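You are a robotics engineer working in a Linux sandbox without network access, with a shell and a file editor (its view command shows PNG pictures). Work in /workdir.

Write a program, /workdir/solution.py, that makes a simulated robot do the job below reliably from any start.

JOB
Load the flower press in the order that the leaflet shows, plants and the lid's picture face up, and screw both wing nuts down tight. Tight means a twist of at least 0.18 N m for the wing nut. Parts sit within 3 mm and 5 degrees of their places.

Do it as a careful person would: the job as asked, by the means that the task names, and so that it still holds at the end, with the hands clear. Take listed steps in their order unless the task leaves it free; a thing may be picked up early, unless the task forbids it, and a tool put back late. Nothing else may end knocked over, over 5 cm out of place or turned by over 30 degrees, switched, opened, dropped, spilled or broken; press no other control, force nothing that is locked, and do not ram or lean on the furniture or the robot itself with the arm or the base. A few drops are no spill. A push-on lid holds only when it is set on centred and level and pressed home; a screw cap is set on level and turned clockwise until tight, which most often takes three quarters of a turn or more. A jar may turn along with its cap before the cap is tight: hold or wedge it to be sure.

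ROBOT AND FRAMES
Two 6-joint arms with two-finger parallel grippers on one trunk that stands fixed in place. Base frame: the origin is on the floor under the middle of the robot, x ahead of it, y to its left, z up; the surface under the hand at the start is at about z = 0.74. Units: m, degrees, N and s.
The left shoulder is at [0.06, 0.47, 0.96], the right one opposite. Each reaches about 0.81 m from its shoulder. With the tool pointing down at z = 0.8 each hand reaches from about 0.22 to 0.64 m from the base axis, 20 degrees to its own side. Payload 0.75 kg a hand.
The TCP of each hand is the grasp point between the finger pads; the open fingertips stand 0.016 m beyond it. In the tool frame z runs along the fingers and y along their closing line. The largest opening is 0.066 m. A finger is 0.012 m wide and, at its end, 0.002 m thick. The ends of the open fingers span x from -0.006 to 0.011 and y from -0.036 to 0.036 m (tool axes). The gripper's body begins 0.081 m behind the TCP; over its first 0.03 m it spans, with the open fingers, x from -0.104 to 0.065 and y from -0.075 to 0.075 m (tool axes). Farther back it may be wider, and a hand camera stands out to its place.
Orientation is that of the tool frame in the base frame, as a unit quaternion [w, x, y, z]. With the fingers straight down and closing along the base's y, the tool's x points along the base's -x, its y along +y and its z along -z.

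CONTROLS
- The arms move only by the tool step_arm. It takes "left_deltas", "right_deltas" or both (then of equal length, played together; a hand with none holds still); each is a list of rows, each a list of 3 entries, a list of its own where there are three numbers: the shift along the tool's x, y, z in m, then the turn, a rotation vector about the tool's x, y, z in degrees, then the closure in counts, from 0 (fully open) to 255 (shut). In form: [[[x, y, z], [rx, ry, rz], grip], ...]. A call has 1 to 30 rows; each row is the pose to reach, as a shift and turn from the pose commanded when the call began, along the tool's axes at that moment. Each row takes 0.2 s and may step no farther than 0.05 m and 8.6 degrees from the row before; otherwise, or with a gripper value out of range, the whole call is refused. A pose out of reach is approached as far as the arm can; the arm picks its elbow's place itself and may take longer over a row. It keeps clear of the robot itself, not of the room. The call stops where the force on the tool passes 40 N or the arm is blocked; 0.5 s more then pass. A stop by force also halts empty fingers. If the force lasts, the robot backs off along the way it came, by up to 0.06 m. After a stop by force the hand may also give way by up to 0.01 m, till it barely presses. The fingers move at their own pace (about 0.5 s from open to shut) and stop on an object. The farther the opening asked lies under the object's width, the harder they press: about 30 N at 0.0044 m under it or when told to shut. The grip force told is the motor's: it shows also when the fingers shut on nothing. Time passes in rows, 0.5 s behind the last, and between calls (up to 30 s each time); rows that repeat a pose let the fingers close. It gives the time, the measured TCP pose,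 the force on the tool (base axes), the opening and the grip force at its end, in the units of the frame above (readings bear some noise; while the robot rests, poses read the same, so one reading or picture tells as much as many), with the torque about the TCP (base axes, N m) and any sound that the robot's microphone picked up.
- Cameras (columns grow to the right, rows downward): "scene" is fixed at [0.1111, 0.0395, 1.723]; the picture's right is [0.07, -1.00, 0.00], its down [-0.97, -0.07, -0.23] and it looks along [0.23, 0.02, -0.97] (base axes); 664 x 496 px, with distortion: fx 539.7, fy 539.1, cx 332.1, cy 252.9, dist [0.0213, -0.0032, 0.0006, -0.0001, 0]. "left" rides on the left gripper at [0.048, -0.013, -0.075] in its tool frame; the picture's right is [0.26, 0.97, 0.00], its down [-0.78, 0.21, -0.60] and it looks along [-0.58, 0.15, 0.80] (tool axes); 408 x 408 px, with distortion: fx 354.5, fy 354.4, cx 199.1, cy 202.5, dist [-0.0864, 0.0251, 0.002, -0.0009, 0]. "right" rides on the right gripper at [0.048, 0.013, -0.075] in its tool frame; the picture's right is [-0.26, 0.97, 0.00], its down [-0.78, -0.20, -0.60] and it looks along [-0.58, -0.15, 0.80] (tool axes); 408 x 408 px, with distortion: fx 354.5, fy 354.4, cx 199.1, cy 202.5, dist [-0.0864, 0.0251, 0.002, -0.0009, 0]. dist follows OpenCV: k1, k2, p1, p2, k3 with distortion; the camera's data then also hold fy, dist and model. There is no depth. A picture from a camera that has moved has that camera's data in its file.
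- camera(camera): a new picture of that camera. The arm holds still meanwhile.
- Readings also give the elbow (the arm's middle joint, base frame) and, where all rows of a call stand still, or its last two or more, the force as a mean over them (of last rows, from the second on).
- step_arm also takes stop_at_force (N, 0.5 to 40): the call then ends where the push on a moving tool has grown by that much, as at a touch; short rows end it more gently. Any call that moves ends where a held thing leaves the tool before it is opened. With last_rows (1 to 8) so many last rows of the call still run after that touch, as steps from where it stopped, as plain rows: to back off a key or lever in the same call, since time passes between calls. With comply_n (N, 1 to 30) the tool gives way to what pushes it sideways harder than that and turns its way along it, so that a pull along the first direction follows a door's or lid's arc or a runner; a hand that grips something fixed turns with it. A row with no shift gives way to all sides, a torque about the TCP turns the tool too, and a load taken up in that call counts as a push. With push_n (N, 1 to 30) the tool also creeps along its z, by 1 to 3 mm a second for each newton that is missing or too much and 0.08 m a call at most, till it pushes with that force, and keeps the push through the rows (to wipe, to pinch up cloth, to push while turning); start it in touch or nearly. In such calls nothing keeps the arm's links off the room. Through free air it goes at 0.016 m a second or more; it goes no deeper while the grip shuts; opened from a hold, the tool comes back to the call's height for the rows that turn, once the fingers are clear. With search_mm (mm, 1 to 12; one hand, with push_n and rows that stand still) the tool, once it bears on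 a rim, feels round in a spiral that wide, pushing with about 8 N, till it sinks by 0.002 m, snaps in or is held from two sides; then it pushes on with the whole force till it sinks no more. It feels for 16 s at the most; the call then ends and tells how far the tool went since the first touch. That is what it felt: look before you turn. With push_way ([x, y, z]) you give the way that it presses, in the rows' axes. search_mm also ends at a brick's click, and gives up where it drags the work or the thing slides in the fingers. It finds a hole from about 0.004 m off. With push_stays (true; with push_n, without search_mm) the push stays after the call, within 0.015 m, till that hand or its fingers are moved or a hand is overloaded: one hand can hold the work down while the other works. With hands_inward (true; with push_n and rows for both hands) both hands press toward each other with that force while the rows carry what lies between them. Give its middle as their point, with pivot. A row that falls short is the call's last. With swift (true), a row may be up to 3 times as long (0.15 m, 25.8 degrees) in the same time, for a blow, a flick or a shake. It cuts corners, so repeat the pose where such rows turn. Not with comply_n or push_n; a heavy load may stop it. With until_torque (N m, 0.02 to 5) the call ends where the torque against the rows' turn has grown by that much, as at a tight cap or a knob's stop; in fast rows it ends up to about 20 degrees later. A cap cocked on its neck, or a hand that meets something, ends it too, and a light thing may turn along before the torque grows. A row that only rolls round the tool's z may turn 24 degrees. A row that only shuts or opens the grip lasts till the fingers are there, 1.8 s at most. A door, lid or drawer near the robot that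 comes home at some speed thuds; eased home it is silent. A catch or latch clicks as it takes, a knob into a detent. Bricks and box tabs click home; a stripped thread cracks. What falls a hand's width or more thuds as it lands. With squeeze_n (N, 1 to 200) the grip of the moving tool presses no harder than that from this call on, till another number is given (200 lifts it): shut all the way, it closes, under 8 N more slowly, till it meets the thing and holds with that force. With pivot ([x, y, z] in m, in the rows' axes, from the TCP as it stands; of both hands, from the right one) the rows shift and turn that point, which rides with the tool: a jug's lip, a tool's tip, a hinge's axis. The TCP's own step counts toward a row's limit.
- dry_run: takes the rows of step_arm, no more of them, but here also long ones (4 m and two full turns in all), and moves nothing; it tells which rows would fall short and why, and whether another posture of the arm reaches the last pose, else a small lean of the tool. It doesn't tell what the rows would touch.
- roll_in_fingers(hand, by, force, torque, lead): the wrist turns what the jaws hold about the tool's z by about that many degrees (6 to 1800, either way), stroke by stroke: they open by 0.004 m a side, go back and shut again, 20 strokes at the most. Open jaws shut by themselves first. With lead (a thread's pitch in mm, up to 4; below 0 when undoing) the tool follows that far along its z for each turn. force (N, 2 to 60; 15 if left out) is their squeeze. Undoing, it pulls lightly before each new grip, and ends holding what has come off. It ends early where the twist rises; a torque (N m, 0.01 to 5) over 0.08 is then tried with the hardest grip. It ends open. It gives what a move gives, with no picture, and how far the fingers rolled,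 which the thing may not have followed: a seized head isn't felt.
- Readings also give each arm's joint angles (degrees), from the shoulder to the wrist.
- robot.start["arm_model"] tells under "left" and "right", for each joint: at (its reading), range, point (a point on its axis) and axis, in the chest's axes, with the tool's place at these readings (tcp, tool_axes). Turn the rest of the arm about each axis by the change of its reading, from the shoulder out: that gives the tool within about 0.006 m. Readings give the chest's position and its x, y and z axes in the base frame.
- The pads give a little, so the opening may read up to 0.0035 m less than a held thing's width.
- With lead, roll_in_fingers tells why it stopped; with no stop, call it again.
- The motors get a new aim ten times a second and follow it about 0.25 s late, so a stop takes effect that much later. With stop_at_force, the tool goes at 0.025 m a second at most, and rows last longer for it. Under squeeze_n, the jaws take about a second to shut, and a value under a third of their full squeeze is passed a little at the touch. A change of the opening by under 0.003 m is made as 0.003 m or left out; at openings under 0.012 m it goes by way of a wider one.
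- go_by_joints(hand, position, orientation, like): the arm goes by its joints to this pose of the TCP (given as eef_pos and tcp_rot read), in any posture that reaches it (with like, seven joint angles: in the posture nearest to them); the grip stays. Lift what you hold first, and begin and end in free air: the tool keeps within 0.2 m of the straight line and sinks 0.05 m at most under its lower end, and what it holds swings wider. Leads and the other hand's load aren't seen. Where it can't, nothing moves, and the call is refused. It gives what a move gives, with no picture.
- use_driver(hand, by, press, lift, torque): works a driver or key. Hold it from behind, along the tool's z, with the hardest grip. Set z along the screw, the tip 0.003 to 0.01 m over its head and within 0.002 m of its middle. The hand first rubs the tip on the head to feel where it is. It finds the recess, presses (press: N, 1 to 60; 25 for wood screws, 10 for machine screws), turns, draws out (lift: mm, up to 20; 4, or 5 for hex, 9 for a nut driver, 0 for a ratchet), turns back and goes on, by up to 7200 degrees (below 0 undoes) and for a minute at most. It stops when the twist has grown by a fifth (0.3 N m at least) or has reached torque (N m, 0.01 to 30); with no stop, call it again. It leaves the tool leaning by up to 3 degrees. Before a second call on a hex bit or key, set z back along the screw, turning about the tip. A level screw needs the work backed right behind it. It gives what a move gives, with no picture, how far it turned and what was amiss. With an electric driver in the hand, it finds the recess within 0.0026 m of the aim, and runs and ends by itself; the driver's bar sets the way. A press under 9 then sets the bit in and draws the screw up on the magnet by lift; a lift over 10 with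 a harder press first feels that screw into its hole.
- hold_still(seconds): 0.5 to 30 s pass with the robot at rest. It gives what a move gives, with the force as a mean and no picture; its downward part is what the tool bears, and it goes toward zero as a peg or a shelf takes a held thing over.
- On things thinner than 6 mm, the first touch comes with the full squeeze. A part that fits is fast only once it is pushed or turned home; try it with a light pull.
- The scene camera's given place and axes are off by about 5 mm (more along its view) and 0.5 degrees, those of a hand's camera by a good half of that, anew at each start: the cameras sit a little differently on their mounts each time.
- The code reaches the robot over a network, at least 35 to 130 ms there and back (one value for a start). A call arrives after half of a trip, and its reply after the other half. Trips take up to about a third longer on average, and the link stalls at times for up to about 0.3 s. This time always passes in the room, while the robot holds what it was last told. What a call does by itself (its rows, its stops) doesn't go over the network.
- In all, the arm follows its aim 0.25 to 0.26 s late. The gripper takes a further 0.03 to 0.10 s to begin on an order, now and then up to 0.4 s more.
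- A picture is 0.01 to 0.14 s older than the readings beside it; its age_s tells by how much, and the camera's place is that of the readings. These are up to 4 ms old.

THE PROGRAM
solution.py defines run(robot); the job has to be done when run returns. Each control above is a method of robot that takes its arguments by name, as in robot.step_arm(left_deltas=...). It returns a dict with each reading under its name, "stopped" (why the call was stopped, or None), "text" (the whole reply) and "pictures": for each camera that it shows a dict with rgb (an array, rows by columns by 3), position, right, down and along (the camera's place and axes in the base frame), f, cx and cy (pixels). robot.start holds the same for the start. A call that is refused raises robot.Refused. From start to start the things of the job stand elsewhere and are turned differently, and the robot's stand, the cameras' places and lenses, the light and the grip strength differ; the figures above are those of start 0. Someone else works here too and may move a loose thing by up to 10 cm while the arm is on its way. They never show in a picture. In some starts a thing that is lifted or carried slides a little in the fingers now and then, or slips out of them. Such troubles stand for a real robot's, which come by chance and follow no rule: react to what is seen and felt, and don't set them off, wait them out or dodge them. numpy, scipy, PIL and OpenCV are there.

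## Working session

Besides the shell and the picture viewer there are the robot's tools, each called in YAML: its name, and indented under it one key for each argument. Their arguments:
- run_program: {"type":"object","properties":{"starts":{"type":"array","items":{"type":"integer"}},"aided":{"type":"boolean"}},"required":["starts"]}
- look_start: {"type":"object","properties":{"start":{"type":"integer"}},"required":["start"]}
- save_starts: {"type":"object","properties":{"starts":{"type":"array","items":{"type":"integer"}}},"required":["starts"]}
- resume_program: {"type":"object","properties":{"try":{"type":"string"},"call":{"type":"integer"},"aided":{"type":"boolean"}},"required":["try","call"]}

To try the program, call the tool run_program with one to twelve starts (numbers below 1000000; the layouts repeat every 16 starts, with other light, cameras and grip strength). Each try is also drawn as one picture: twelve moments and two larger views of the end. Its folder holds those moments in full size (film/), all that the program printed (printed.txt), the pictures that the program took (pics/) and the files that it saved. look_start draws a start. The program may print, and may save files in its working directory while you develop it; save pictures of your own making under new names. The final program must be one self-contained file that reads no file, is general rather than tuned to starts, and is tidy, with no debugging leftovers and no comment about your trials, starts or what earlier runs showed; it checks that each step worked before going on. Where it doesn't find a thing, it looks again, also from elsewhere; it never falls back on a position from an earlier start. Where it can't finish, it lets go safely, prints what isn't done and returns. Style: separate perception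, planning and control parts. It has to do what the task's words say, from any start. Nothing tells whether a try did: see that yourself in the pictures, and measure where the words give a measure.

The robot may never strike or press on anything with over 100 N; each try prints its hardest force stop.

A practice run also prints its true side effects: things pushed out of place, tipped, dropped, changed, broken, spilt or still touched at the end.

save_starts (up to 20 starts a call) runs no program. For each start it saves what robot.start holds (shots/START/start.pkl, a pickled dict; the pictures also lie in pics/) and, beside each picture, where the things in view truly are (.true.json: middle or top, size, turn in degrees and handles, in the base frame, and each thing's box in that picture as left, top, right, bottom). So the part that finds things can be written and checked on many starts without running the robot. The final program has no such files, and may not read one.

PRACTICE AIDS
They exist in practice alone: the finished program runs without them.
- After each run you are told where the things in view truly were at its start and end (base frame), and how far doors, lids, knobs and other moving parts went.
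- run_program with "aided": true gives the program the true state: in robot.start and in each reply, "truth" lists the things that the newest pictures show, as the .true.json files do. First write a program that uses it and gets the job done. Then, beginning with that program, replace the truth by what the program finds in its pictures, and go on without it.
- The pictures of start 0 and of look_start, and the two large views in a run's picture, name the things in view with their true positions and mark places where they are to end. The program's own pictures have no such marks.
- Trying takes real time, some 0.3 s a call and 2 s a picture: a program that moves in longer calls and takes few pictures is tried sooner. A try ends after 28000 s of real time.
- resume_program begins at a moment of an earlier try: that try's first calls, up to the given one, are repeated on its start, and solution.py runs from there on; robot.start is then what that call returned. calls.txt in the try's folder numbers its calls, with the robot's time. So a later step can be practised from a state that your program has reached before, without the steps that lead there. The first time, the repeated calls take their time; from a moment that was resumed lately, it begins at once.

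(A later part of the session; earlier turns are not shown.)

View /workdir/view/a.png

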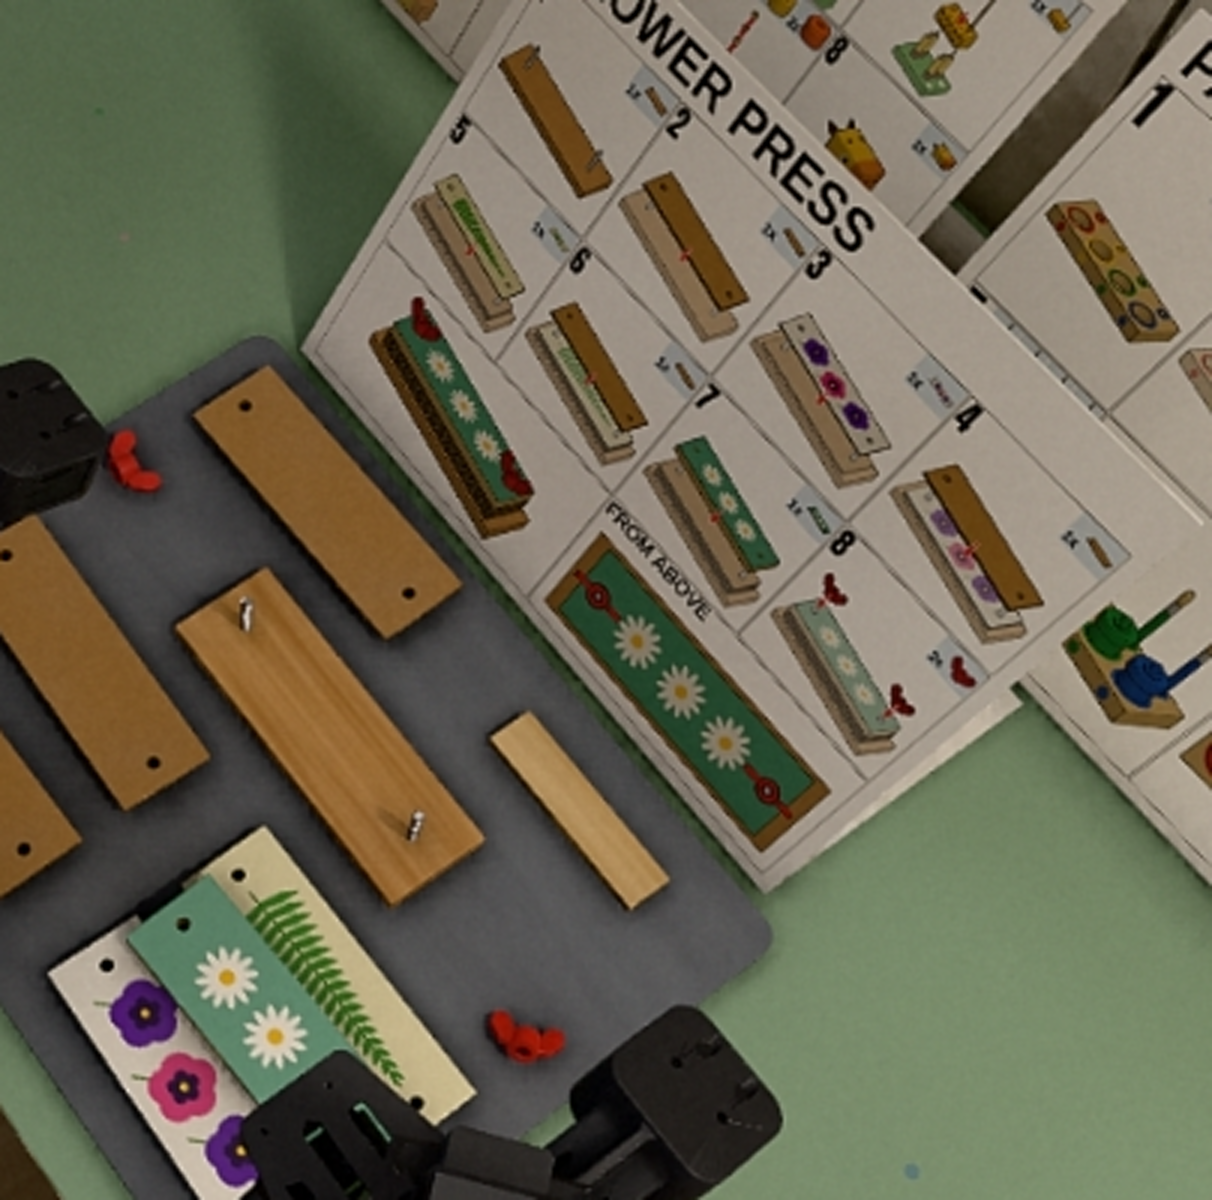

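View /workdir/view/b.png

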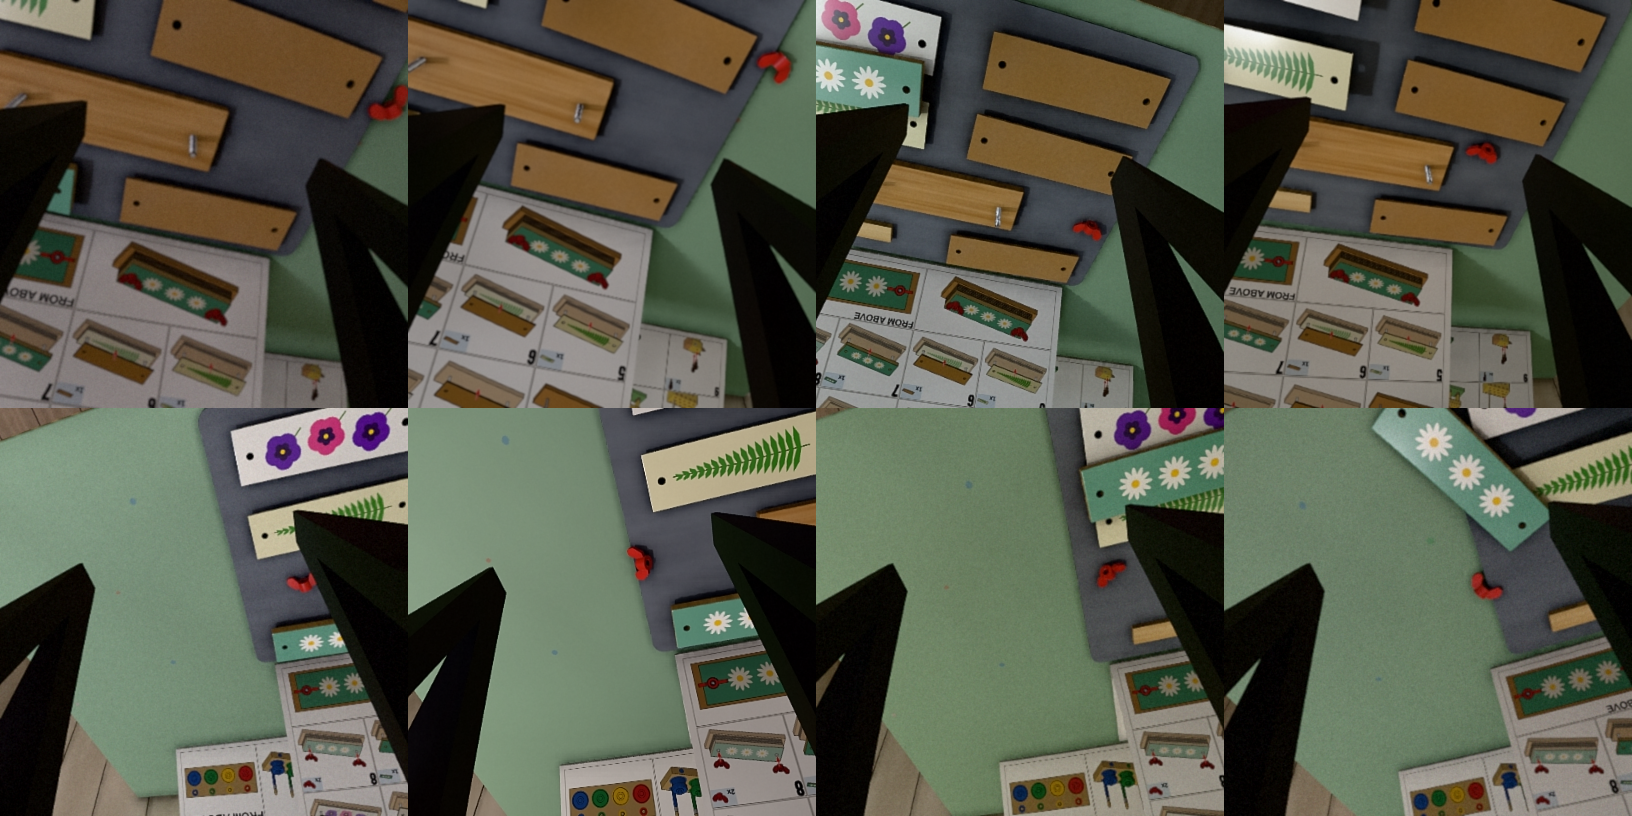

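```bash
cd /workdir; python3 -c "
import json,pickle,numpy as np
np.set_printoptions(precision=3,suppress=True)
for s in range(20):
    th={}
    for c in ['scene','left','right']:
        for t in json.load(open(f'shots/{s}/pics/000_{c}.true.json'))['things']:
            th[(t['name'],tuple(t['centre']))]=t
    d=pickle.load(open(f'shots/{s}/start.pkl','rb'))
    am=d['arm_model']
    L=np.array(am['left']['point']);R=np.array(am['right']['point'])
    b=np.array([t['centre'] for t in th.values() if t['name']=='flower press base'][0])
    def r(p): return np.array([np.hypot(*(p[:2]-L[1,:2])),np.hypot(*(p[:2]-R[1,:2]))])
    print(s,d['chest position'],L[1],R[1],np.linalg.norm(L[3]-L[1]).round(4),np.linalg.norm(L[5]-L[3]).round(4),np.linalg.norm(am['left']['tcp']-L[5]).round(4),'base',r(b),'boltL',r(b+[0,.075,0]),'boltR',r(b-[0,.075,0]))
"
```

```text
0 [-0.0001, -0.0001, 0.9601] [0.06 0.47 0.  ] [ 0.06 -0.47  0.  ] 0.3058 0.3 0.1997 base [0.538 0.698] boltL [0.49  0.761] boltR [0.591 0.637]
1 [0.0001, 0.0001, 0.9601] [0.06 0.47 0.  ] [ 0.06 -0.47  0.  ] 0.3059 0.3 0.1998 base [0.545 0.767] boltL [0.506 0.829] boltR [0.592 0.707]
2 [-0.0001, 0.0001, 0.96] [0.06 0.47 0.  ] [ 0.06 -0.47  0.  ] 0.3058 0.3 0.1997 base [0.608 0.688] boltL [0.56  0.747] boltR [0.662 0.633]
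3 [0.0, -0.0001, 0.9601] [0.06 0.47 0.  ] [ 0.06 -0.47  0.  ] 0.3059 0.3 0.1997 base [0.538 0.698] boltL [0.49  0.761] boltR [0.591 0.637]
4 [-0.0, 0.0, 0.9601] [0.06 0.47 0.  ] [ 0.06 -0.47  0.  ] 0.3059 0.3 0.1998 base [0.646 0.722] boltL [0.601 0.778] boltR [0.697 0.669]
5 [0.0, 0.0001, 0.9602] [0.06 0.47 0.  ] [ 0.06 -0.47  0.  ] 0.3058 0.3001 0.1997 base [0.505 0.739] boltL [0.462 0.804] boltR [0.555 0.677]
6 [-0.0002, 0.0, 0.9601] [0.06 0.47 0.  ] [ 0.06 -0.47  0.  ] 0.3059 0.3 0.1997 base [0.518 0.808] boltL [0.484 0.872] boltR [0.56  0.747]
7 [-0.0001, -0.0001, 0.9602] [0.06 0.47 0.  ] [ 0.06 -0.47  0.  ] 0.3058 0.3001 0.1997 base [0.576 0.727] boltL [0.531 0.788] boltR [0.626 0.669]
8 [-0.0001, 0.0002, 0.9598] [0.06 0.47 0.  ] [ 0.06 -0.47  0.  ] 0.3058 0.3 0.1998 base [0.568 0.73 ] boltL [0.524 0.791] boltR [0.618 0.672]
9 [0.0, 0.0, 0.9601] [0.06 0.47 0.  ] [ 0.06 -0.47  0.  ] 0.3059 0.3 0.1998 base [0.608 0.688] boltL [0.56  0.747] boltR [0.662 0.633]
10 [-0.0001, -0.0, 0.9599] [0.06 0.47 0.  ] [ 0.06 -0.47  0.  ] 0.3059 0.2999 0.1998 base [0.538 0.698] boltL [0.49  0.761] boltR [0.591 0.637]
11 [-0.0, -0.0, 0.9599] [0.06 0.47 0.  ] [ 0.06 -0.47  0.  ] 0.3058 0.3 0.1997 base [0.608 0.688] boltL [0.56  0.747] boltR [0.662 0.633]
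12 [0.0, 0.0001, 0.9599] [0.06 0.47 0.  ] [ 0.06 -0.47  0.  ] 0.3058 0.3 0.1998 base [0.592 0.7  ] boltL [0.545 0.759] boltR [0.645 0.643]
13 [-0.0001, -0.0003, 0.9598] [0.06 0.47 0.  ] [ 0.06 -0.47  0.  ] 0.3058 0.3 0.1998 base [0.608 0.688] boltL [0.56  0.747] boltR [0.662 0.633]
14 [0.0, 0.0002, 0.9601] [0.06 0.47 0.  ] [ 0.06 -0.47  0.  ] 0.3058 0.3 0.1997 base [0.476 0.782] boltL [0.438 0.848] boltR [0.521 0.718]
15 [0.0, 0.0001, 0.96] [0.06 0.47 0.  ] [ 0.06 -0.47  0.  ] 0.3058 0.3 0.1997 base [0.561 0.837] boltL [0.53  0.899] boltR [0.601 0.778]
16 [-0.0, -0.0001, 0.9599] [0.06 0.47 0.  ] [ 0.06 -0.47  0.  ] 0.3058 0.3 0.1997 base [0.538 0.698] boltL [0.49  0.761] boltR [0.591 0.637]
17 [-0.0001, -0.0002, 0.9601] [0.06 0.47 0.  ] [ 0.06 -0.47  0.  ] 0.3059 0.3 0.1997 base [0.545 0.767] boltL [0.506 0.829] boltR [0.592 0.707]
18 [0.0, -0.0, 0.96] [0.06 0.47 0.  ] [ 0.06 -0.47  0.  ] 0.3059 0.3 0.1998 base [0.608 0.688] boltL [0.56  0.747] boltR [0.662 0.633]
19 [0.0001, -0.0001, 0.9601] [0.06 0.47 0.  ] [ 0.06 -0.47  0.  ] 0.3059 0.3 0.1997 base [0.538 0.698] boltL [0.49  0.761] boltR [0.591 0.637]
```

```bash
mkdir -p /workdir/dev && cd /workdir && cat > dev/lib0.py <<'EOF'
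import numpy as np, pickle, time, os
from scipy.spatial.transform import Rotation as Rot
np.set_printoptions(precision=4, suppress=True, linewidth=200)

def rotm(v):
    return Rot.from_rotvec(v).as_matrix()
def rotv(R):
    return Rot.from_matrix(R).as_rotvec()
def from_quat(q):
    return Rot.from_quat([q[1], q[2], q[3], q[0]]).as_matrix()
def to_quat(R):
    x, y, z, w = Rot.from_matrix(R).as_quat()
    return [float(w), float(x), float(y), float(z)]
def Rz(d): return rotm([0, 0, np.radians(d)])
def Ry(d): return rotm([0, np.radians(d), 0])
def Rx(d): return rotm([np.radians(d), 0, 0])
DOWN = np.diag([-1., 1., -1.])

class Rob:
    def __init__(s, robot):
        s.r = robot; s.last = dict(robot.start); s.grip = {'left': 0, 'right': 0}; s.log = []; s.n = 0
    def take(s, name, rep, **kw):
        s.n += 1
        s.last.update(rep); s.log.append((name, kw, rep)); return rep
    def pose(s, h):
        return np.array(s.last[h + '_eef_pos']), from_quat(s.last[h + '_tcp_rot'])
    def step(s, h, rows, **kw):
        rows = [[[float(x) for x in a], [float(x) for x in b], int(g)] for a, b, g in rows]
        return s.take('step', s.r.step_arm(**{h + '_deltas': rows}, **kw), h=h, rows=rows, **kw)
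    def shift(s, h, dp, dR=None, n=None, hold=0, v=0.03, w=6, **kw):
        p, R = s.pose(h)
        a = R.T @ np.asarray(dp, float)
        b = np.zeros(3) if dR is None else np.degrees(R.T @ rotv(dR))
        n = n or int(max(1, np.ceil(np.linalg.norm(a) / v), np.ceil(np.linalg.norm(b) / w)))
        if n + hold > 30:
            s.shift(h, np.asarray(dp) / 2, None if dR is None else rotm(rotv(dR) / 2), v=v, w=w, **kw)
            return s.shift(h, np.asarray(dp) / 2, None if dR is None else rotm(rotv(dR) / 2), v=v, w=w, hold=hold, **kw)
        rows = [(a * min(1, (i + 1) / n), b * min(1, (i + 1) / n), s.grip[h]) for i in range(n + hold)]
        return s.step(h, rows, **kw)
    def move(s, h, p1, R1, it=1, **kw):
        for _ in range(it):
            p, R = s.pose(h)
            rep = s.shift(h, np.asarray(p1) - p, R1 @ R.T, **kw)
        return rep
    def setgrip(s, h, g, n=1, **kw):
        s.grip[h] = g
        return s.step(h, [((0, 0, 0), (0, 0, 0), g)] * n, **kw)
    def cam(s, c):
        return s.take('cam', s.r.camera(camera=c), c=c)
    def save(s):
        pickle.dump((s.r.start, s.log), open('log.pkl', 'wb'))
    def show(s, h, tag=''):
        l = s.last
        print(s.n, tag, 't', l['time_s'], l[h + '_eef_pos'], np.degrees(rotv(s.pose(h)[1] @ DOWN.T)).round(2), 'q', l[h + '_joint angles'], 'F', l[h + '_ft_force'], l[h + '_ft_torque'], 'gap', l[h + '_finger_gap'], l[h + '_grasp_force'], l['stopped'])
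def thing(truth, name, k=0):
    th = truth['things'] if isinstance(truth, dict) else truth
    return [t for t in th if t['name'] == name][k]
EOF
cat > dev/e1.py <<'EOF'
def run(robot):
    print(os.getcwd(), os.path.exists('/workdir/dev'))
    b = Rob(robot)
    try:
        main(b)
    finally:
        b.save()
def main(b):
    print(b.r.start.keys())
    print(b.r.start.get('truth'))
    h = 'left'
    b.show(h, 'start')
    t0 = time.time()
    rep = b.shift(h, [0, 0, 0]); b.show(h, 'zero')
    print(rep['text']); print(rep.keys(), rep['pictures'].keys(), time.time() - t0)
    b.move('right', [0.3, -0.3, 1.0], DOWN); b.show('right')
    b.move(h, [0.42, 0.17, 0.88], DOWN); b.show(h, 'm1')
    t0 = time.time()
    rep = b.cam(h); print(rep['text'], rep.keys(), time.time() - t0)
    b.move(h, [0.42, 0.17, 0.88], DOWN); b.show(h, 'm2')
    b.move(h, [0.42, 0.17, 0.88], DOWN); b.show(h, 'm3')
    b.cam(h)
    for ax in range(3):
        for sg in [1] * 8 + [-1] * 12:
            d = np.zeros(3); d[ax] = 0.001 * sg
            b.shift(h, d); b.show(h, f'ax{ax} {sg}')
        b.cam(h)
    b.move(h, [0.455, 0.18, 0.825], DOWN, it=2); b.show(h, 'bolt'); b.cam(h)
    b.move(h, [0.455, 0.309, 0.82], DOWN, it=2); b.show(h, 'nut'); b.cam(h)
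    b.move(h, [0.455, 0.309, 0.79], DOWN, it=2); b.show(h, 'nut'); b.cam(h)
    for a in [-45, -90, 45, 90]:
        b.move(h, [0.455, 0.309, 0.79], Rz(a) @ DOWN, it=2); b.show(h, 'nut'); b.cam(h)
    b.move(h, [0.40, 0.25, 0.9], Rz(90) @ DOWN, it=1); b.show(h); b.cam(h)
    b.move(h, [0.40, 0.25, 0.9], DOWN, it=1); b.show(h); b.cam(h)
    b.move(h, [0.40, 0.25, 0.9], Rz(-90) @ DOWN, it=1); b.show(h); b.cam(h)
    b.move(h, [0.55, 0.15, 0.95], Ry(-30) @ DOWN, it=1); b.show(h); b.cam(h)
    for g in [0, 50, 100, 150, 200, 230, 255]:
        b.setgrip(h, g); b.show(h, f'grip {g}'); b.cam(h)
    b.setgrip(h, 0)
    b.move(h, [0.3, 0.4, 1.0], DOWN, it=1); b.cam('scene')
EOF
cat dev/lib0.py dev/e1.py > solution.py
```

```text
(no output)
```

run_program:
  starts: [0]
  aided: true

```text
start 0: the program ran to its end; ended at 104 s after 116 calls; force stops 0; side effects: none; picture: runs/003_start0/film.png
truly, at the start (base frame, m): flower press base middle [0.455, 0.105, 0.769], turned -90.0 degrees; corrugated card middle [0.28, 0.22, 0.757], turned -89.0 degrees; pansy blotter middle [0.28, -0.01, 0.756], turned -91.0 degrees; corrugated card middle [0.368, 0.22, 0.757], turned -91.0 degrees; fern blotter middle [0.368, -0.01, 0.756], turned -89.0 degrees; corrugated card middle [0.54, 0.22, 0.757], turned -88.0 degrees; flower press lid middle [0.332, 0.013, 0.763], turned 58.0 degrees; wing nut middle [0.458, 0.309, 0.753], turned -91.0 degrees; wing nut middle [0.544, -0.11, 0.753], turned 91.0 degrees; flower press board middle [0.405, 0.105, 0.747], turned -90.0 degrees; flower press leaflet middle [0.69, 0.105, 0.873], turned -90.0 degrees
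truly, at the end (base frame, m): flower press base middle [0.455, 0.105, 0.769], turned -90.0 degrees; corrugated card middle [0.28, 0.22, 0.757], turned -89.0 degrees; pansy blotter middle [0.28, -0.01, 0.756], turned -91.0 degrees; corrugated card middle [0.368, 0.22, 0.757], turned -91.0 degrees; fern blotter middle [0.368, -0.01, 0.756], turned -89.0 degrees; corrugated card middle [0.54, 0.22, 0.757], turned -88.0 degrees; flower press lid middle [0.332, 0.013, 0.763], turned 58.0 degrees; wing nut middle [0.458, 0.309, 0.753], turned -91.0 degrees; wing nut middle [0.544, -0.11, 0.753], turned 91.0 degrees; flower press board middle [0.405, 0.105, 0.747], turned -90.0 degrees

81 nut t 65.6 [0.4516, 0.309, 0.7875] [ -0.12   0.59 -45.64] q [22.3, 30.4, 0.0, 101.7, 0.1, 48.5, -23.4] F [-2.0, 0.5, 0.7] [0.05, -0.03, 0.03] gap 0.0661 0.1 None
84 nut t 68.8 [0.4546, 0.3076, 0.7887] [ -0.13  -0.   -90.49] q [22.3, 30.4, 0.0, 101.4, 0.1, 48.2, -68.3] F [0.0, 0.1, 0.6] [0.02, 0.05, 0.05] gap 0.0661 0.1 None
87 nut t 75.0 [0.4573, 0.3075, 0.7891] [-0.35 -0.35 44.77] q [22.2, 30.4, 0.0, 101.3, 0.1, 47.7, 66.9] F [2.2, -1.0, -0.3] [0.01, 0.06, -0.04] gap 0.0661 0.1 None
90 nut t 78.1 [0.4544, 0.3096, 0.7888] [ 0.25  0.13 90.49] q [22.1, 30.4, 0.0, 101.6, 0.0, 48.3, 112.6] F [2.1, -1.0, -0.7] [0.03, 0.03, 0.01] gap 0.0661 0.1 None
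92  t 79.9 [0.3983, 0.2553, 0.8971] [ 0.51  0.   89.84] q [32.4, 15.0, 0.0, 102.3, -0.1, 63.1, 122.3] F [0.2, -0.6, -2.2] [0.01, -0.02, -0.03] gap 0.0661 0.0 None
94  t 83.6 [0.3997, 0.2499, 0.9041] [ 0.   -0.11  0.57] q [32.9, 14.8, 0.0, 101.0, 0.0, 64.1, 33.5] F [-0.4, 0.3, -0.1] [0.05, 0.02, 0.03] gap 0.0661 0.1 None
96  t 87.6 [0.402, 0.2487, 0.9046] [  0.25  -0.76 -89.67] q [33.0, 14.8, 0.0, 101.0, -0.2, 63.4, -56.7] F [-0.8, -0.5, 0.4] [-0.01, -0.02, 0.05] gap 0.0661 0.1 None
98  t 91.5 [0.5473, 0.1509, 0.9474] [ -0.23 -29.54  -0.81] q [39.3, 31.8, 0.0, 70.2, -21.7, 56.1, 47.1] F [-3.4, 2.2, -0.5] [0.02, 0.0, -0.05] gap 0.0661 0.0 None
100 grip 0 t 92.5 [0.5477, 0.1507, 0.9475] [ -0.23 -29.54  -0.81] q [39.3, 31.9, 0.0, 70.1, -21.7, 56.1, 47.2] F [-1.8, 3.1, -0.2] [-0.03, -0.04, 0.0] gap 0.0661 0.1 None
102 grip 50 t 93.6 [0.5475, 0.1503, 0.9476] [  0.   -29.66  -0.58] q [39.4, 31.9, 0.0, 70.0, -22.0, 56.2, 47.5] F [-1.8, 2.6, -0.4] [-0.04, -0.02, -0.02] gap 0.0529 0.0 None
104 grip 100 t 94.8 [0.5479, 0.1498, 0.9479] [ -0.23 -29.91  -0.7 ] q [39.4, 31.9, 0.0, 70.0, -22.0, 56.0, 47.5] F [0.1, 0.6, 1.1] [0.0, 0.08, 0.0] gap 0.04 0.1 None
106 grip 150 t 96.1 [0.5475, 0.1499, 0.9479] [ -0.12 -29.66  -0.58] q [39.4, 31.9, 0.0, 69.9, -22.0, 56.2, 47.5] F [-2.0, 2.5, 0.2] [-0.01, 0.03, 0.03] gap 0.0269 0.1 None
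108 grip 200 t 97.2 [0.548, 0.1494, 0.948] [ -0.23 -29.91  -0.58] q [39.4, 32.0, 0.0, 69.9, -22.0, 56.0, 47.5] F [-0.1, 1.0, -0.5] [0.03, 0.06, 0.02] gap 0.014 0.1 None
110 grip 230 t 98.2 [0.5476, 0.1497, 0.9478] [ -0.12 -29.66  -0.58] q [39.4, 32.0, 0.0, 69.9, -21.9, 56.3, 47.5] F [-2.2, 3.2, 0.3] [0.0, -0.02, -0.02] gap 0.0059 0.1 None
112 grip 255 t 99.3 [0.5483, 0.1489, 0.9482] [ -0.35 -30.02  -0.7 ] q [39.4, 32.0, 0.0, 69.9, -22.0, 55.9, 47.5] F [-1.3, 0.9, 0.0] [-0.03, 0.01, 0.03] gap 0.0 23.3 None
```

```bash
cd /workdir/runs/003_start0; ls . pics film | head -80; cut -c1-220 printed.txt | head -130; head -5 calls.txt
```

```text
.:
calls.txt
film
film.png
log.pkl
pics
printed.txt
solution.py

film:
00_0s.png
01_10s.png
02_22s.png
03_27s.png
04_38s.png
05_49s.png
06_60s.png
07_74s.png
08_88s.png
09_93s.png
10_104s.png
11_104s.png

pics:
000_left.json
000_left.png
000_right.json
000_right.png
000_scene.json
000_scene.png
004_left.json
004_left.png
008_left.json
008_left.png
032_left.json
032_left.png
056_left.json
056_left.png
080_left.json
080_left.png
083_left.json
083_left.png
087_left.json
087_left.png
090_left.json
090_left.png
094_left.json
094_left.png
097_left.json
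097_left.png
101_left.json
101_left.png
104_left.json
104_left.png
107_left.json
107_left.png
109_left.json
109_left.png
112_left.json
112_left.png
114_left.json
114_left.png
116_left.json
116_left.png
119_left.json
119_left.png
121_left.json
121_left.png
123_left.json
123_left.png
125_left.json
125_left.png
128_left.json
128_left.png
130_left.json
130_left.png
134_scene.json
134_scene.png
/workdir/runs/003_start0 True
dict_keys(['stopped', 'text', 'time_s', 'left_eef_pos', 'left_tcp_rot', 'left_ft_force', 'left_ft_torque', 'left_finger_gap', 'left_grasp_force', 'left_joint angles', 'left_elbow', 'right_eef_pos', 'right_tcp_rot', 'righ
[{'name': 'flower press base', 'centre': [0.455, 0.105, 0.769], 'size': [0.2, 0.064, 0.046], 'yaw': -90.0, 'tilt': 0, 'foot_top_z': [0.746, 0.792]}, {'name': 'corrugated card', 'centre': [0.28, 0.22, 0.757], 'size': [0.1
0 start t 0.0 [0.3729, 0.1892, 1.0122] [ 0.92  0.92 -0.11] q [41.9, 13.1, 0.0, 82.0, 0.0, 86.1, 41.7] F [-0.1, 0.5, -0.6] [0.02, -0.02, -0.01] gap 0.0661 0.1 None
1 zero t 0.8 [0.3732, 0.1889, 1.0122] [ 0.8   0.8  -0.11] q [41.9, 13.1, 0.0, 82.1, 0.0, 86.0, 41.7] F [1.3, 0.3, 0.0] [0.03, 0.07, 0.0] gap 0.0661 0.0 None
time_s: 0.8
left_eef_pos: [0.3732, 0.1889, 1.0122]
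left_tcp_rot: [-0.007, 0.001, 1.0, 0.007]
left_ft_force: [1.3, 0.3, 0.0]
left_mean force: [0.76, -0.56, 0.5]
left_ft_torque: [0.03, 0.07, 0.0]
left_finger_gap: 0.0661
left_grasp_force: 0.0
left_joint angles: [41.9, 13.1, 0.0, 82.1, 0.0, 86.0, 41.7]
left_elbow: [0.1541, 0.3859, 1.239]
right_eef_pos: [0.3281, -0.1308, 1.053]
right_tcp_rot: [-0.006, -0.002, 1.0, -0.009]
right_ft_force: [-0.2, 0.6, -0.1]
right_mean force: [0.09, 0.15, 0.35]
right_ft_torque: [0.0, 0.02, 0.02]
right_finger_gap: 0.0661
right_grasp_force: 0.0
right_joint angles: [51.7, 15.5, 0.0, 70.8, -0.1, 95.0, 51.4]
right_elbow: [0.1451, -0.3621, 1.2331]
left joints allow a turn about the tool's z of: [210.0, -130.0]
chest position: [-0.0001, -0.0001, 0.9601]
chest axes: [[1.0, 0.0, 0.0], [0.0, 1.0, 0.0], [0.0, 0.0, 1.0]]
dict_keys(['stopped', 'text', 'time_s', 'left_eef_pos', 'left_tcp_rot', 'left_ft_force', 'left_mean force', 'left_ft_torque', 'left_finger_gap', 'left_grasp_force', 'left_joint angles', 'left_elbow', 'right_eef_pos', 'ri
2  t 2.8 [0.3003, -0.2967, 0.9984] [ 0.34  0.34 -0.11] q [35.5, -10.4, 0.0, 113.4, 0.4, 77.1, 35.5] F [2.3, 2.2, 0.8] [-0.03, 0.03, 0.01] gap 0.0661 0.0 None
3 m1 t 4.4 [0.4161, 0.1683, 0.8845] [0.11 0.   0.23] q [40.3, 27.2, 0.0, 85.4, -0.1, 67.5, 40.4] F [-1.1, 0.2, -0.2] [-0.01, 0.03, 0.0] gap 0.0661 0.1 None
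taken dict_keys(['stopped', 'text', 'taken', 'truth', 'pictures']) 0.5006005764007568
5 m2 t 5.3 [0.4206, 0.1694, 0.8796] [-0.11 -0.34 -0.34] q [39.8, 27.8, 0.0, 85.4, 0.0, 66.5, 39.4] F [-0.5, 1.6, 1.1] [0.0, 0.01, 0.06] gap 0.0661 0.1 None
6 m3 t 6.2 [0.4202, 0.1703, 0.878] [ 0.    0.11 -0.34] q [39.7, 28.0, 0.0, 85.4, 0.1, 66.7, 39.4] F [-2.0, 0.7, -0.5] [0.03, -0.01, 0.0] gap 0.0661 0.0 None
8 ax0 1 t 7.2 [0.4207, 0.1711, 0.878] [-0.11  0.23  0.  ] q [39.6, 28.0, 0.0, 85.3, 0.2, 66.7, 39.4] F [-2.0, 1.4, -0.3] [0.01, -0.04, 0.05] gap 0.0661 0.1 None
9 ax0 1 t 8.0 [0.4205, 0.1714, 0.8776] [ 0.    0.23 -0.11] q [39.6, 28.1, 0.0, 85.3, 0.2, 66.9, 39.4] F [-2.8, 2.1, 0.4] [0.02, -0.05, 0.0] gap 0.0661 0.0 None
10 ax0 1 t 8.8 [0.4218, 0.1713, 0.8774] [0.   0.23 0.  ] q [39.5, 28.3, 0.0, 85.0, 0.2, 67.0, 39.3] F [-2.4, 1.8, -0.5] [-0.02, 0.0, 0.04] gap 0.0661 0.0 None
11 ax0 1 t 9.7 [0.4234, 0.1719, 0.8767] [0.   0.23 0.  ] q [39.3, 28.5, 0.0, 84.8, 0.2, 67.0, 39.1] F [-2.3, 1.9, -0.8] [-0.01, -0.03, 0.03] gap 0.0661 0.0 None
12 ax0 1 t 10.5 [0.4242, 0.1714, 0.8776] [0.   0.23 0.  ] q [39.3, 28.6, 0.0, 84.4, 0.2, 67.3, 39.1] F [-2.9, 2.2, 0.1] [0.02, -0.03, 0.05] gap 0.0661 0.1 None
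13 ax0 1 t 11.3 [0.426, 0.172, 0.8771] [0.   0.23 0.  ] q [39.1, 28.8, 0.0, 84.2, 0.2, 67.3, 39.0] F [-2.8, 2.5, -0.8] [-0.02, -0.02, 0.05] gap 0.0661 0.0 None
14 ax0 1 t 12.1 [0.4262, 0.172, 0.8772] [0.   0.23 0.11] q [39.0, 28.8, 0.0, 84.1, 0.2, 67.3, 39.0] F [-2.3, 2.2, 0.5] [-0.02, -0.07, 0.04] gap 0.0661 0.0 None
15 ax0 1 t 12.9 [0.4282, 0.1727, 0.8769] [0.   0.34 0.11] q [38.8, 29.1, 0.0, 83.7, 0.3, 67.5, 38.8] F [-3.3, 2.0, 0.5] [0.04, 0.01, 0.0] gap 0.0661 0.0 None
16 ax0 -1 t 13.8 [0.4283, 0.1728, 0.8769] [0.   0.34 0.11] q [38.8, 29.1, 0.0, 83.7, 0.3, 67.5, 38.8] F [-2.2, 2.2, 1.0] [0.0, -0.08, -0.01] gap 0.0661 0.1 None
17 ax0 -1 t 14.6 [0.4284, 0.1728, 0.8769] [0.   0.34 0.11] q [38.8, 29.1, 0.0, 83.7, 0.3, 67.5, 38.8] F [-1.1, 0.3, 0.1] [0.0, -0.02, 0.0] gap 0.0661 0.0 None
18 ax0 -1 t 15.4 [0.4289, 0.1724, 0.877] [-0.11  0.23  0.11] q [38.8, 29.1, 0.0, 83.7, 0.3, 67.3, 38.8] F [0.5, 0.6, 0.9] [0.02, 0.0, -0.02] gap 0.0661 0.0 None
19 ax0 -1 t 16.2 [0.4289, 0.1724, 0.8769] [-0.11  0.23  0.11] q [38.8, 29.1, 0.0, 83.7, 0.3, 67.3, 38.8] F [1.0, -2.2, -0.4] [0.01, 0.02, -0.08] gap 0.0661 0.1 None
20 ax0 -1 t 17.0 [0.4285, 0.1726, 0.8763] [0.   0.34 0.11] q [38.8, 29.1, 0.0, 83.9, 0.3, 67.3, 38.8] F [2.1, -1.4, -0.5] [0.02, 0.03, -0.03] gap 0.0661 0.1 None
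21 ax0 -1 t 17.9 [0.4279, 0.1732, 0.8752] [0.   0.34 0.11] q [38.8, 29.1, 0.0, 84.1, 0.3, 67.1, 38.8] F [1.8, -1.9, -0.3] [-0.01, 0.03, -0.03] gap 0.0661 0.0 None
22 ax0 -1 t 18.7 [0.4268, 0.1739, 0.8739] [0.11 0.46 0.11] q [38.8, 29.1, 0.0, 84.4, 0.3, 67.0, 38.8] F [1.7, -2.0, 0.1] [0.03, -0.01, 0.0] gap 0.0661 0.1 None
23 ax0 -1 t 19.5 [0.4261, 0.1742, 0.873] [0.23 0.57 0.11] q [38.8, 29.1, 0.0, 84.6, 0.3, 66.9, 38.8] F [2.9, -2.2, -0.5] [0.05, 0.05, -0.03] gap 0.0661 0.0 None
24 ax0 -1 t 20.3 [0.4248, 0.1753, 0.8711] [0.34 0.69 0.23] q [38.8, 29.1, 0.0, 85.0, 0.3, 66.7, 38.9] F [2.5, -2.6, 0.0] [0.05, 0.03, -0.07] gap 0.0661 0.0 None
25 ax0 -1 t 21.1 [0.4235, 0.1751, 0.8701] [0.34 0.8  0.23] q [39.0, 29.1, 0.0, 85.3, 0.3, 66.6, 39.0] F [2.8, -1.3, -0.7] [0.05, 0.01, -0.02] gap 0.0661 0.1 None
26 ax0 -1 t 21.9 [0.423, 0.1751, 0.8697] [0.34 0.8  0.23] q [39.0, 29.0, 0.0, 85.4, 0.3, 66.5, 39.0] F [3.3, -2.0, 0.4] [0.01, 0.04, -0.04] gap 0.0661 0.0 None
27 ax0 -1 t 22.8 [0.4213, 0.1747, 0.8704] [0.34 0.8  0.11] q [39.1, 28.8, 0.0, 85.6, 0.3, 66.5, 39.1] F [3.5, -1.7, -0.2] [0.03, 0.04, 0.0] gap 0.0661 0.1 None
29 ax1 1 t 23.7 [0.421, 0.1748, 0.8701] [0.34 0.8  0.11] q [39.2, 28.8, 0.0, 85.8, 0.3, 66.4, 39.1] F [3.3, -3.0, -0.6] [0.05, 0.05, -0.05] gap 0.0661 0.0 None
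30 ax1 1 t 24.5 [0.4204, 0.1753, 0.8709] [0.34 0.8  0.11] q [39.2, 28.5, 0.0, 86.0, 0.3, 66.4, 39.1] F [3.0, -1.9, -0.7] [0.01, 0.01, -0.02] gap 0.0661 0.1 None
31 ax1 1 t 25.3 [0.4201, 0.1755, 0.8706] [0.34 0.8  0.11] q [39.2, 28.5, 0.0, 86.1, 0.3, 66.3, 39.1] F [2.7, -2.6, -0.3] [-0.01, 0.03, -0.02] gap 0.0661 0.0 None
32 ax1 1 t 26.2 [0.4192, 0.1764, 0.87] [0.34 0.92 0.11] q [39.2, 28.4, 0.0, 86.4, 0.3, 66.2, 39.1] F [3.1, -2.8, -0.7] [0.03, 0.02, 0.0] gap 0.0661 0.1 None
33 ax1 1 t 27.0 [0.4192, 0.1765, 0.8701] [0.34 0.8  0.11] q [39.2, 28.4, 0.0, 86.4, 0.3, 66.2, 39.1] F [2.3, -1.9, -0.3] [0.0, -0.03, 0.03] gap 0.0661 0.0 None
34 ax1 1 t 27.8 [0.4189, 0.1767, 0.8697] [0.34 0.92 0.11] q [39.2, 28.3, 0.0, 86.5, 0.3, 66.1, 39.1] F [3.1, -2.8, -0.8] [0.03, -0.01, 0.01] gap 0.0661 0.1 None
35 ax1 1 t 28.8 [0.4188, 0.1768, 0.8703] [0.34 0.8  0.11] q [39.2, 28.2, 0.0, 86.6, 0.3, 66.1, 39.1] F [2.0, -2.6, -1.0] [0.0, -0.02, 0.03] gap 0.0661 0.1 None
36 ax1 1 t 29.6 [0.4179, 0.1779, 0.8697] [0.34 0.92 0.  ] q [39.1, 28.1, 0.0, 87.0, 0.3, 65.9, 39.0] F [2.9, -2.3, -0.3] [0.02, 0.0, 0.02] gap 0.0661 0.0 None
37 ax1 -1 t 30.5 [0.4179, 0.178, 0.8698] [0.34 0.92 0.  ] q [39.1, 28.0, 0.0, 87.0, 0.3, 65.9, 39.0] F [2.6, -2.6, -1.0] [-0.01, 0.0, 0.04] gap 0.0661 0.0 None
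38 ax1 -1 t 31.3 [0.4178, 0.1781, 0.8699] [0.34 0.92 0.  ] q [39.1, 28.0, 0.0, 87.1, 0.3, 65.9, 39.0] F [0.6, -1.3, -1.3] [-0.03, -0.01, -0.03] gap 0.0661 0.0 None
39 ax1 -1 t 32.1 [0.4178, 0.1782, 0.87] [0.34 0.92 0.11] q [39.1, 28.0, 0.0, 87.1, 0.3, 65.9, 39.0] F [1.3, -1.1, -1.1] [-0.02, 0.0, 0.03] gap 0.0661 0.1 None
40 ax1 -1 t 32.9 [0.4178, 0.1782, 0.8701] [0.34 0.92 0.11] q [39.1, 28.0, 0.0, 87.0, 0.3, 66.0, 39.0] F [0.2, 0.2, -0.9] [0.03, -0.01, 0.0] gap 0.0661 0.1 None
41 ax1 -1 t 33.8 [0.4178, 0.178, 0.8703] [0.34 0.92 0.11] q [39.1, 28.0, 0.0, 87.0, 0.3, 66.0, 39.0] F [-0.2, 0.6, -0.3] [-0.02, -0.03, -0.03] gap 0.0661 0.1 None
42 ax1 -1 t 34.6 [0.4177, 0.1779, 0.8711] [0.46 0.92 0.11] q [39.1, 28.0, 0.0, 86.9, 0.3, 66.2, 39.0] F [-1.1, 0.2, -1.7] [-0.04, 0.02, -0.05] gap 0.0661 0.1 None
43 ax1 -1 t 35.4 [0.4183, 0.1773, 0.872] [0.34 0.92 0.11] q [39.1, 28.0, 0.0, 86.7, 0.3, 66.3, 39.0] F [-0.7, 0.7, -0.9] [0.01, -0.02, -0.02] gap 0.0661 0.0 None
44 ax1 -1 t 36.2 [0.4194, 0.1766, 0.8736] [0.34 0.69 0.11] q [39.1, 28.0, 0.0, 86.3, 0.3, 66.5, 39.1] F [-1.4, 1.9, -0.3] [-0.05, -0.05, -0.01] gap 0.0661 0.0 None
45 ax1 -1 t 37.0 [0.4197, 0.1755, 0.8742] [0.23 0.57 0.23] q [39.2, 28.0, 0.0, 86.2, 0.3, 66.5, 39.2] F [-1.4, 1.7, -1.3] [-0.03, -0.03, -0.03] gap 0.0661 0.0 None
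46 ax1 -1 t 37.8 [0.4202, 0.1741, 0.8758] [0.11 0.46 0.11] q [39.3, 28.0, 0.0, 85.9, 0.3, 66.6, 39.3] F [-1.4, 1.9, -0.4] [-0.01, -0.03, -0.05] gap 0.0661 0.1 None
47 ax1 -1 t 38.7 [0.42, 0.1737, 0.8758] [0.11 0.46 0.11] q [39.4, 28.0, 0.0, 85.8, 0.3, 66.6, 39.3] F [-2.4, 2.0, -0.8] [0.01, -0.02, -0.09] gap 0.0661 0.0 None
48 ax1 -1 t 39.5 [0.4195, 0.1719, 0.8766] [0.   0.46 0.11] q [39.5, 28.0, 0.0, 85.7, 0.3, 66.7, 39.5] F [-2.9, 3.5, 0.9] [0.0, -0.04, -0.03] gap 0.0661 0.0 None
50 ax2 1 t 40.5 [0.4194, 0.1717, 0.8771] [0.11 0.46 0.11] q [39.6, 28.0, 0.0, 85.5, 0.3, 66.9, 39.5] F [-2.8, 2.4, 0.4] [-0.03, -0.06, -0.03] gap 0.0661 0.1 None
51 ax2 1 t 41.3 [0.419, 0.1719, 0.8775] [0.23 0.57 0.11] q [39.6, 28.0, 0.0, 85.5, 0.3, 67.1, 39.5] F [-2.4, 2.1, -0.3] [-0.05, -0.02, -0.04] gap 0.0661 0.1 None
52 ax2 1 t 42.1 [0.4194, 0.1717, 0.878] [0.23 0.57 0.11] q [39.6, 28.0, 0.0, 85.4, 0.3, 67.2, 39.5] F [-1.4, 1.7, 0.5] [0.0, -0.03, -0.03] gap 0.0661 0.0 None
53 ax2 1 t 42.9 [0.4194, 0.1717, 0.8781] [0.23 0.57 0.11] q [39.6, 28.0, 0.0, 85.3, 0.3, 67.2, 39.5] F [-1.6, 1.0, -0.7] [0.0, -0.05, -0.02] gap 0.0661 0.0 None
54 ax2 1 t 43.7 [0.419, 0.1719, 0.8782] [0.34 0.69 0.11] q [39.6, 28.0, 0.0, 85.3, 0.3, 67.4, 39.5] F [-1.6, 1.9, -0.6] [0.02, -0.02, -0.03] gap 0.0661 0.0 None
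55 ax2 1 t 44.5 [0.4186, 0.1718, 0.8783] [0.23 0.8  0.11] q [39.6, 28.0, 0.0, 85.3, 0.3, 67.5, 39.6] F [-1.7, 1.0, -1.2] [-0.01, -0.04, -0.03] gap 0.0661 0.1 None
56 ax2 1 t 45.4 [0.4183, 0.172, 0.8785] [0.34 0.92 0.11] q [39.6, 28.0, 0.0, 85.2, 0.3, 67.7, 39.6] F [-0.9, 1.4, -0.5] [-0.02, -0.02, -0.02] gap 0.0661 0.0 None
57 ax2 1 t 46.2 [0.4189, 0.1717, 0.8797] [0.34 0.92 0.11] q [39.6, 28.0, 0.0, 85.0, 0.3, 67.9, 39.6] F [-1.4, 0.3, -0.6] [0.03, 0.0, -0.03] gap 0.0661 0.0 None
58 ax2 -1 t 47.0 [0.419, 0.1715, 0.8798] [0.34 0.8  0.11] q [39.6, 28.0, 0.0, 84.9, 0.3, 67.9, 39.6] F [0.4, 0.4, -1.2] [0.02, 0.04, -0.03] gap 0.0661 0.0 None
59 ax2 -1 t 47.8 [0.4193, 0.1712, 0.8799] [0.34 0.69 0.11] q [39.6, 28.0, 0.0, 84.9, 0.3, 67.8, 39.6] F [-0.7, 0.9, 0.3] [0.01, 0.02, -0.06] gap 0.0661 0.1 None
60 ax2 -1 t 48.6 [0.4198, 0.1707, 0.88] [0.11 0.46 0.11] q [39.6, 28.0, 0.0, 84.9, 0.3, 67.6, 39.6] F [-0.8, -0.9, -0.7] [0.04, 0.03, -0.04] gap 0.0661 0.1 None
61 ax2 -1 t 49.5 [0.4202, 0.1703, 0.88] [0.   0.34 0.11] q [39.6, 28.0, 0.0, 84.9, 0.3, 67.4, 39.6] F [0.5, 1.1, -0.6] [0.01, 0.01, -0.05] gap 0.0661 0.1 None
62 ax2 -1 t 50.3 [0.4202, 0.1702, 0.88] [0.   0.34 0.11] q [39.7, 28.0, 0.0, 84.9, 0.3, 67.4, 39.6] F [0.0, 1.0, 0.0] [0.0, -0.01, -0.03] gap 0.0661 0.1 None
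63 ax2 -1 t 51.1 [0.4203, 0.1701, 0.88] [-0.11  0.34  0.11] q [39.7, 28.0, 0.0, 84.9, 0.3, 67.3, 39.6] F [0.0, 0.8, 0.0] [0.02, 0.03, -0.04] gap 0.0661 0.1 None
64 ax2 -1 t 51.9 [0.4208, 0.1696, 0.8799] [-0.23  0.23  0.11] q [39.7, 28.0, 0.0, 84.9, 0.3, 67.1, 39.6] F [-0.4, 0.3, 1.2] [0.05, 0.01, -0.07] gap 0.0661 0.1 None
65 ax2 -1 t 52.7 [0.4214, 0.169, 0.8798] [-0.34  0.    0.11] q [39.7, 28.0, 0.0, 84.9, 0.3, 66.9, 39.6] F [0.1, 0.3, 1.5] [0.06, 0.03, -0.03] gap 0.0661 0.1 None
66 ax2 -1 t 53.5 [0.4215, 0.1688, 0.8793] [-0.34  0.    0.11] q [39.7, 28.1, 0.0, 85.0, 0.3, 66.8, 39.6] F [-1.1, 0.8, 0.5] [0.01, 0.01, -0.06] gap 0.0661 0.0 None
67 ax2 -1 t 54.4 [0.4223, 0.1685, 0.8791] [-0.46 -0.23  0.11] q [39.7, 28.1, 0.0, 85.0, 0.3, 66.5, 39.6] F [-0.1, -0.5, 0.9] [0.01, 0.02, -0.02] gap 0.0661 0.1 None
68 ax2 -1 t 55.2 [0.4221, 0.1685, 0.8782] [-0.34 -0.11  0.11] q [39.7, 28.2, 0.0, 85.0, 0.3, 66.5, 39.6] F [1.0, 0.7, 1.0] [0.05, 0.03, -0.03] gap 0.0661 0.1 None
69 ax2 -1 t 56.0 [0.4225, 0.1679, 0.8769] [-0.46 -0.23  0.11] q [39.7, 28.3, 0.0, 85.0, 0.3, 66.2, 39.6] F [1.0, -0.2, 1.5] [0.01, 0.02, -0.07] gap 0.0661 0.1 None
72 bolt t 58.1 [0.4552, 0.1794, 0.8247] [ 0.    0.23 -0.34] q [36.3, 36.5, 0.0, 81.5, 0.1, 62.1, 35.9] F [-1.8, 1.3, -0.1] [0.01, -0.02, 0.06] gap 0.0661 0.0 None
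75 nut t 60.7 [0.4558, 0.3091, 0.8198] [-0.46 -0.11  0.  ] q [22.0, 26.7, 0.0, 100.6, 0.4, 52.6, 21.6] F [2.9, -1.0, -1.0] [-0.01, -0.01, 0.02] gap 0.0661 0.1 None
78 nut t 62.5 [0.4559, 0.309, 0.7897] [ 0.   -0.57  0.  ] q [22.2, 30.1, 0.0, 101.7, -0.3, 47.7, 22.4] F [1.1, 0.5, 0.6] [0.03, 0.04, 0.01] gap 0.0661 0.1 None
81 nut t 65.6 [0.4516, 0.309, 0.7875] [ -0.12   0.59 -45.64] q [22.3, 30.4, 0.0, 101.7, 0.1, 48.5, -23.4] F [-2.0, 0.5, 0.7] [0.05, -0.03, 0.03] gap 0.0661 0.1 None
84 nut t 68.8 [0.4546, 0.3076, 0.7887] [ -0.13  -0.   -90.49] q [22.3, 30.4, 0.0, 101.4, 0.1, 48.2, -68.3] F [0.0, 0.1, 0.6] [0.02, 0.05, 0.05] gap 0.0661 0.1 None
87 nut t 75.0 [0.4573, 0.3075, 0.7891] [-0.35 -0.35 44.77] q [22.2, 30.4, 0.0, 101.3, 0.1, 47.7, 66.9] F [2.2, -1.0, -0.3] [0.01, 0.06, -0.04] gap 0.0661 0.1 None
90 nut t 78.1 [0.4544, 0.3096, 0.7888] [ 0.25  0.13 90.49] q [22.1, 30.4, 0.0, 101.6, 0.0, 48.3, 112.6] F [2.1, -1.0, -0.7] [0.03, 0.03, 0.01] gap 0.0661 0.1 None
92  t 79.9 [0.3983, 0.2553, 0.8971] [ 0.51  0.   89.84] q [32.4, 15.0, 0.0, 102.3, -0.1, 63.1, 122.3] F [0.2, -0.6, -2.2] [0.01, -0.02, -0.03] gap 0.0661 0.0 None
94  t 83.6 [0.3997, 0.2499, 0.9041] [ 0.   -0.11  0.57] q [32.9, 14.8, 0.0, 101.0, 0.0, 64.1, 33.5] F [-0.4, 0.3, -0.1] [0.05, 0.02, 0.03] gap 0.0661 0.1 None
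96  t 87.6 [0.402, 0.2487, 0.9046] [  0.25  -0.76 -89.67] q [33.0, 14.8, 0.0, 101.0, -0.2, 63.4, -56.7] F [-0.8, -0.5, 0.4] [-0.01, -0.02, 0.05] gap 0.0661 0.1 None
98  t 91.5 [0.5473, 0.1509, 0.9474] [ -0.23 -29.54  -0.81] q [39.3, 31.8, 0.0, 70.2, -21.7, 56.1, 47.1] F [-3.4, 2.2, -0.5] [0.02, 0.0, -0.05] gap 0.0661 0.0 None
100 grip 0 t 92.5 [0.5477, 0.1507, 0.9475] [ -0.23 -29.54  -0.81] q [39.3, 31.9, 0.0, 70.1, -21.7, 56.1, 47.2] F [-1.8, 3.1, -0.2] [-0.03, -0.04, 0.0] gap 0.0661 0.1 None
102 grip 50 t 93.6 [0.5475, 0.1503, 0.9476] [  0.   -29.66  -0.58] q [39.4, 31.9, 0.0, 70.0, -22.0, 56.2, 47.5] F [-1.8, 2.6, -0.4] [-0.04, -0.02, -0.02] gap 0.0529 0.0 None
104 grip 100 t 94.8 [0.5479, 0.1498, 0.9479] [ -0.23 -29.91  -0.7 ] q [39.4, 31.9, 0.0, 70.0, -22.0, 56.0, 47.5] F [0.1, 0.6, 1.1] [0.0, 0.08, 0.0] gap 0.04 0.1 None
106 grip 150 t 96.1 [0.5475, 0.1499, 0.9479] [ -0.12 -29.66  -0.58] q [39.4, 31.9, 0.0, 69.9, -22.0, 56.2, 47.5] F [-2.0, 2.5, 0.2] [-0.01, 0.03, 0.03] gap 0.0269 0.1 None
108 grip 200 t 97.2 [0.548, 0.1494, 0.948] [ -0.23 -29.91  -0.58] q [39.4, 32.0, 0.0, 69.9, -22.0, 56.0, 47.5] F [-0.1, 1.0, -0.5] [0.03, 0.06, 0.02] gap 0.014 0.1 None
110 grip 230 t 98.2 [0.5476, 0.1497, 0.9478] [ -0.12 -29.66  -0.58] q [39.4, 32.0, 0.0, 69.9, -21.9, 56.3, 47.5] F [-2.2, 3.2, 0.3] [0.0, -0.02, -0.02] gap 0.0059 0.1 None
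112 grip 255 t 99.3 [0.5483, 0.1489, 0.9482] [ -0.35 -30.02  -0.7 ] q [39.4, 32.0, 0.0, 69.9, -22.0, 55.9, 47.5] F [-1.3, 0.9, 0.0] [-0.03, 0.01, 0.03] gap 0.0 23.3 None
1 0.8 s step_arm
2 2.8 s step_arm
3 4.4 s step_arm
4 4.5 s camera
5 5.3 s step_arm
```

```bash
cd /workdir; cat > dev/mont.py <<'EOF'
import sys,glob,cv2,numpy as np,os
def mont(files,out,cols=4,scale=1.0):
    ims=[]
    for f in files:
        im=cv2.imread(f)
        im=cv2.resize(im,None,fx=scale,fy=scale,interpolation=cv2.INTER_CUBIC if scale>1 else cv2.INTER_AREA)
        cv2.putText(im,os.path.basename(f)[:-4],(4,16),0,0.5,(0,255,255),1)
        ims.append(im)
    H=max(i.shape[0] for i in ims);W=max(i.shape[1] for i in ims)
    rows=(len(ims)+cols-1)//cols
    M=np.zeros((rows*H,cols*W,3),np.uint8)
    for k,i in enumerate(ims):
        M[k//cols*H:k//cols*H+i.shape[0],k%cols*W:k%cols*W+i.shape[1]]=i
    cv2.imwrite(out,M)
if __name__=='__main__':
    mont(sys.argv[3:],'/workdir/view/m.png',int(sys.argv[1]),float(sys.argv[2]))
EOF
cd runs/003_start0/pics; python3 ../../../dev/mont.py 4 1 008_left.png 083* 087*g 090*g 094*g 097*g 101*g 104*g 107*g 109*g 112*g 114*g 2>/dev/null || python3 ../../../dev/mont.py 4 1 008_left.png 083*g 087*g 090*g 094*g 097*g 101*g 104*g 107*g 109*g 112*g 114*g
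```

```text
(no output)
```

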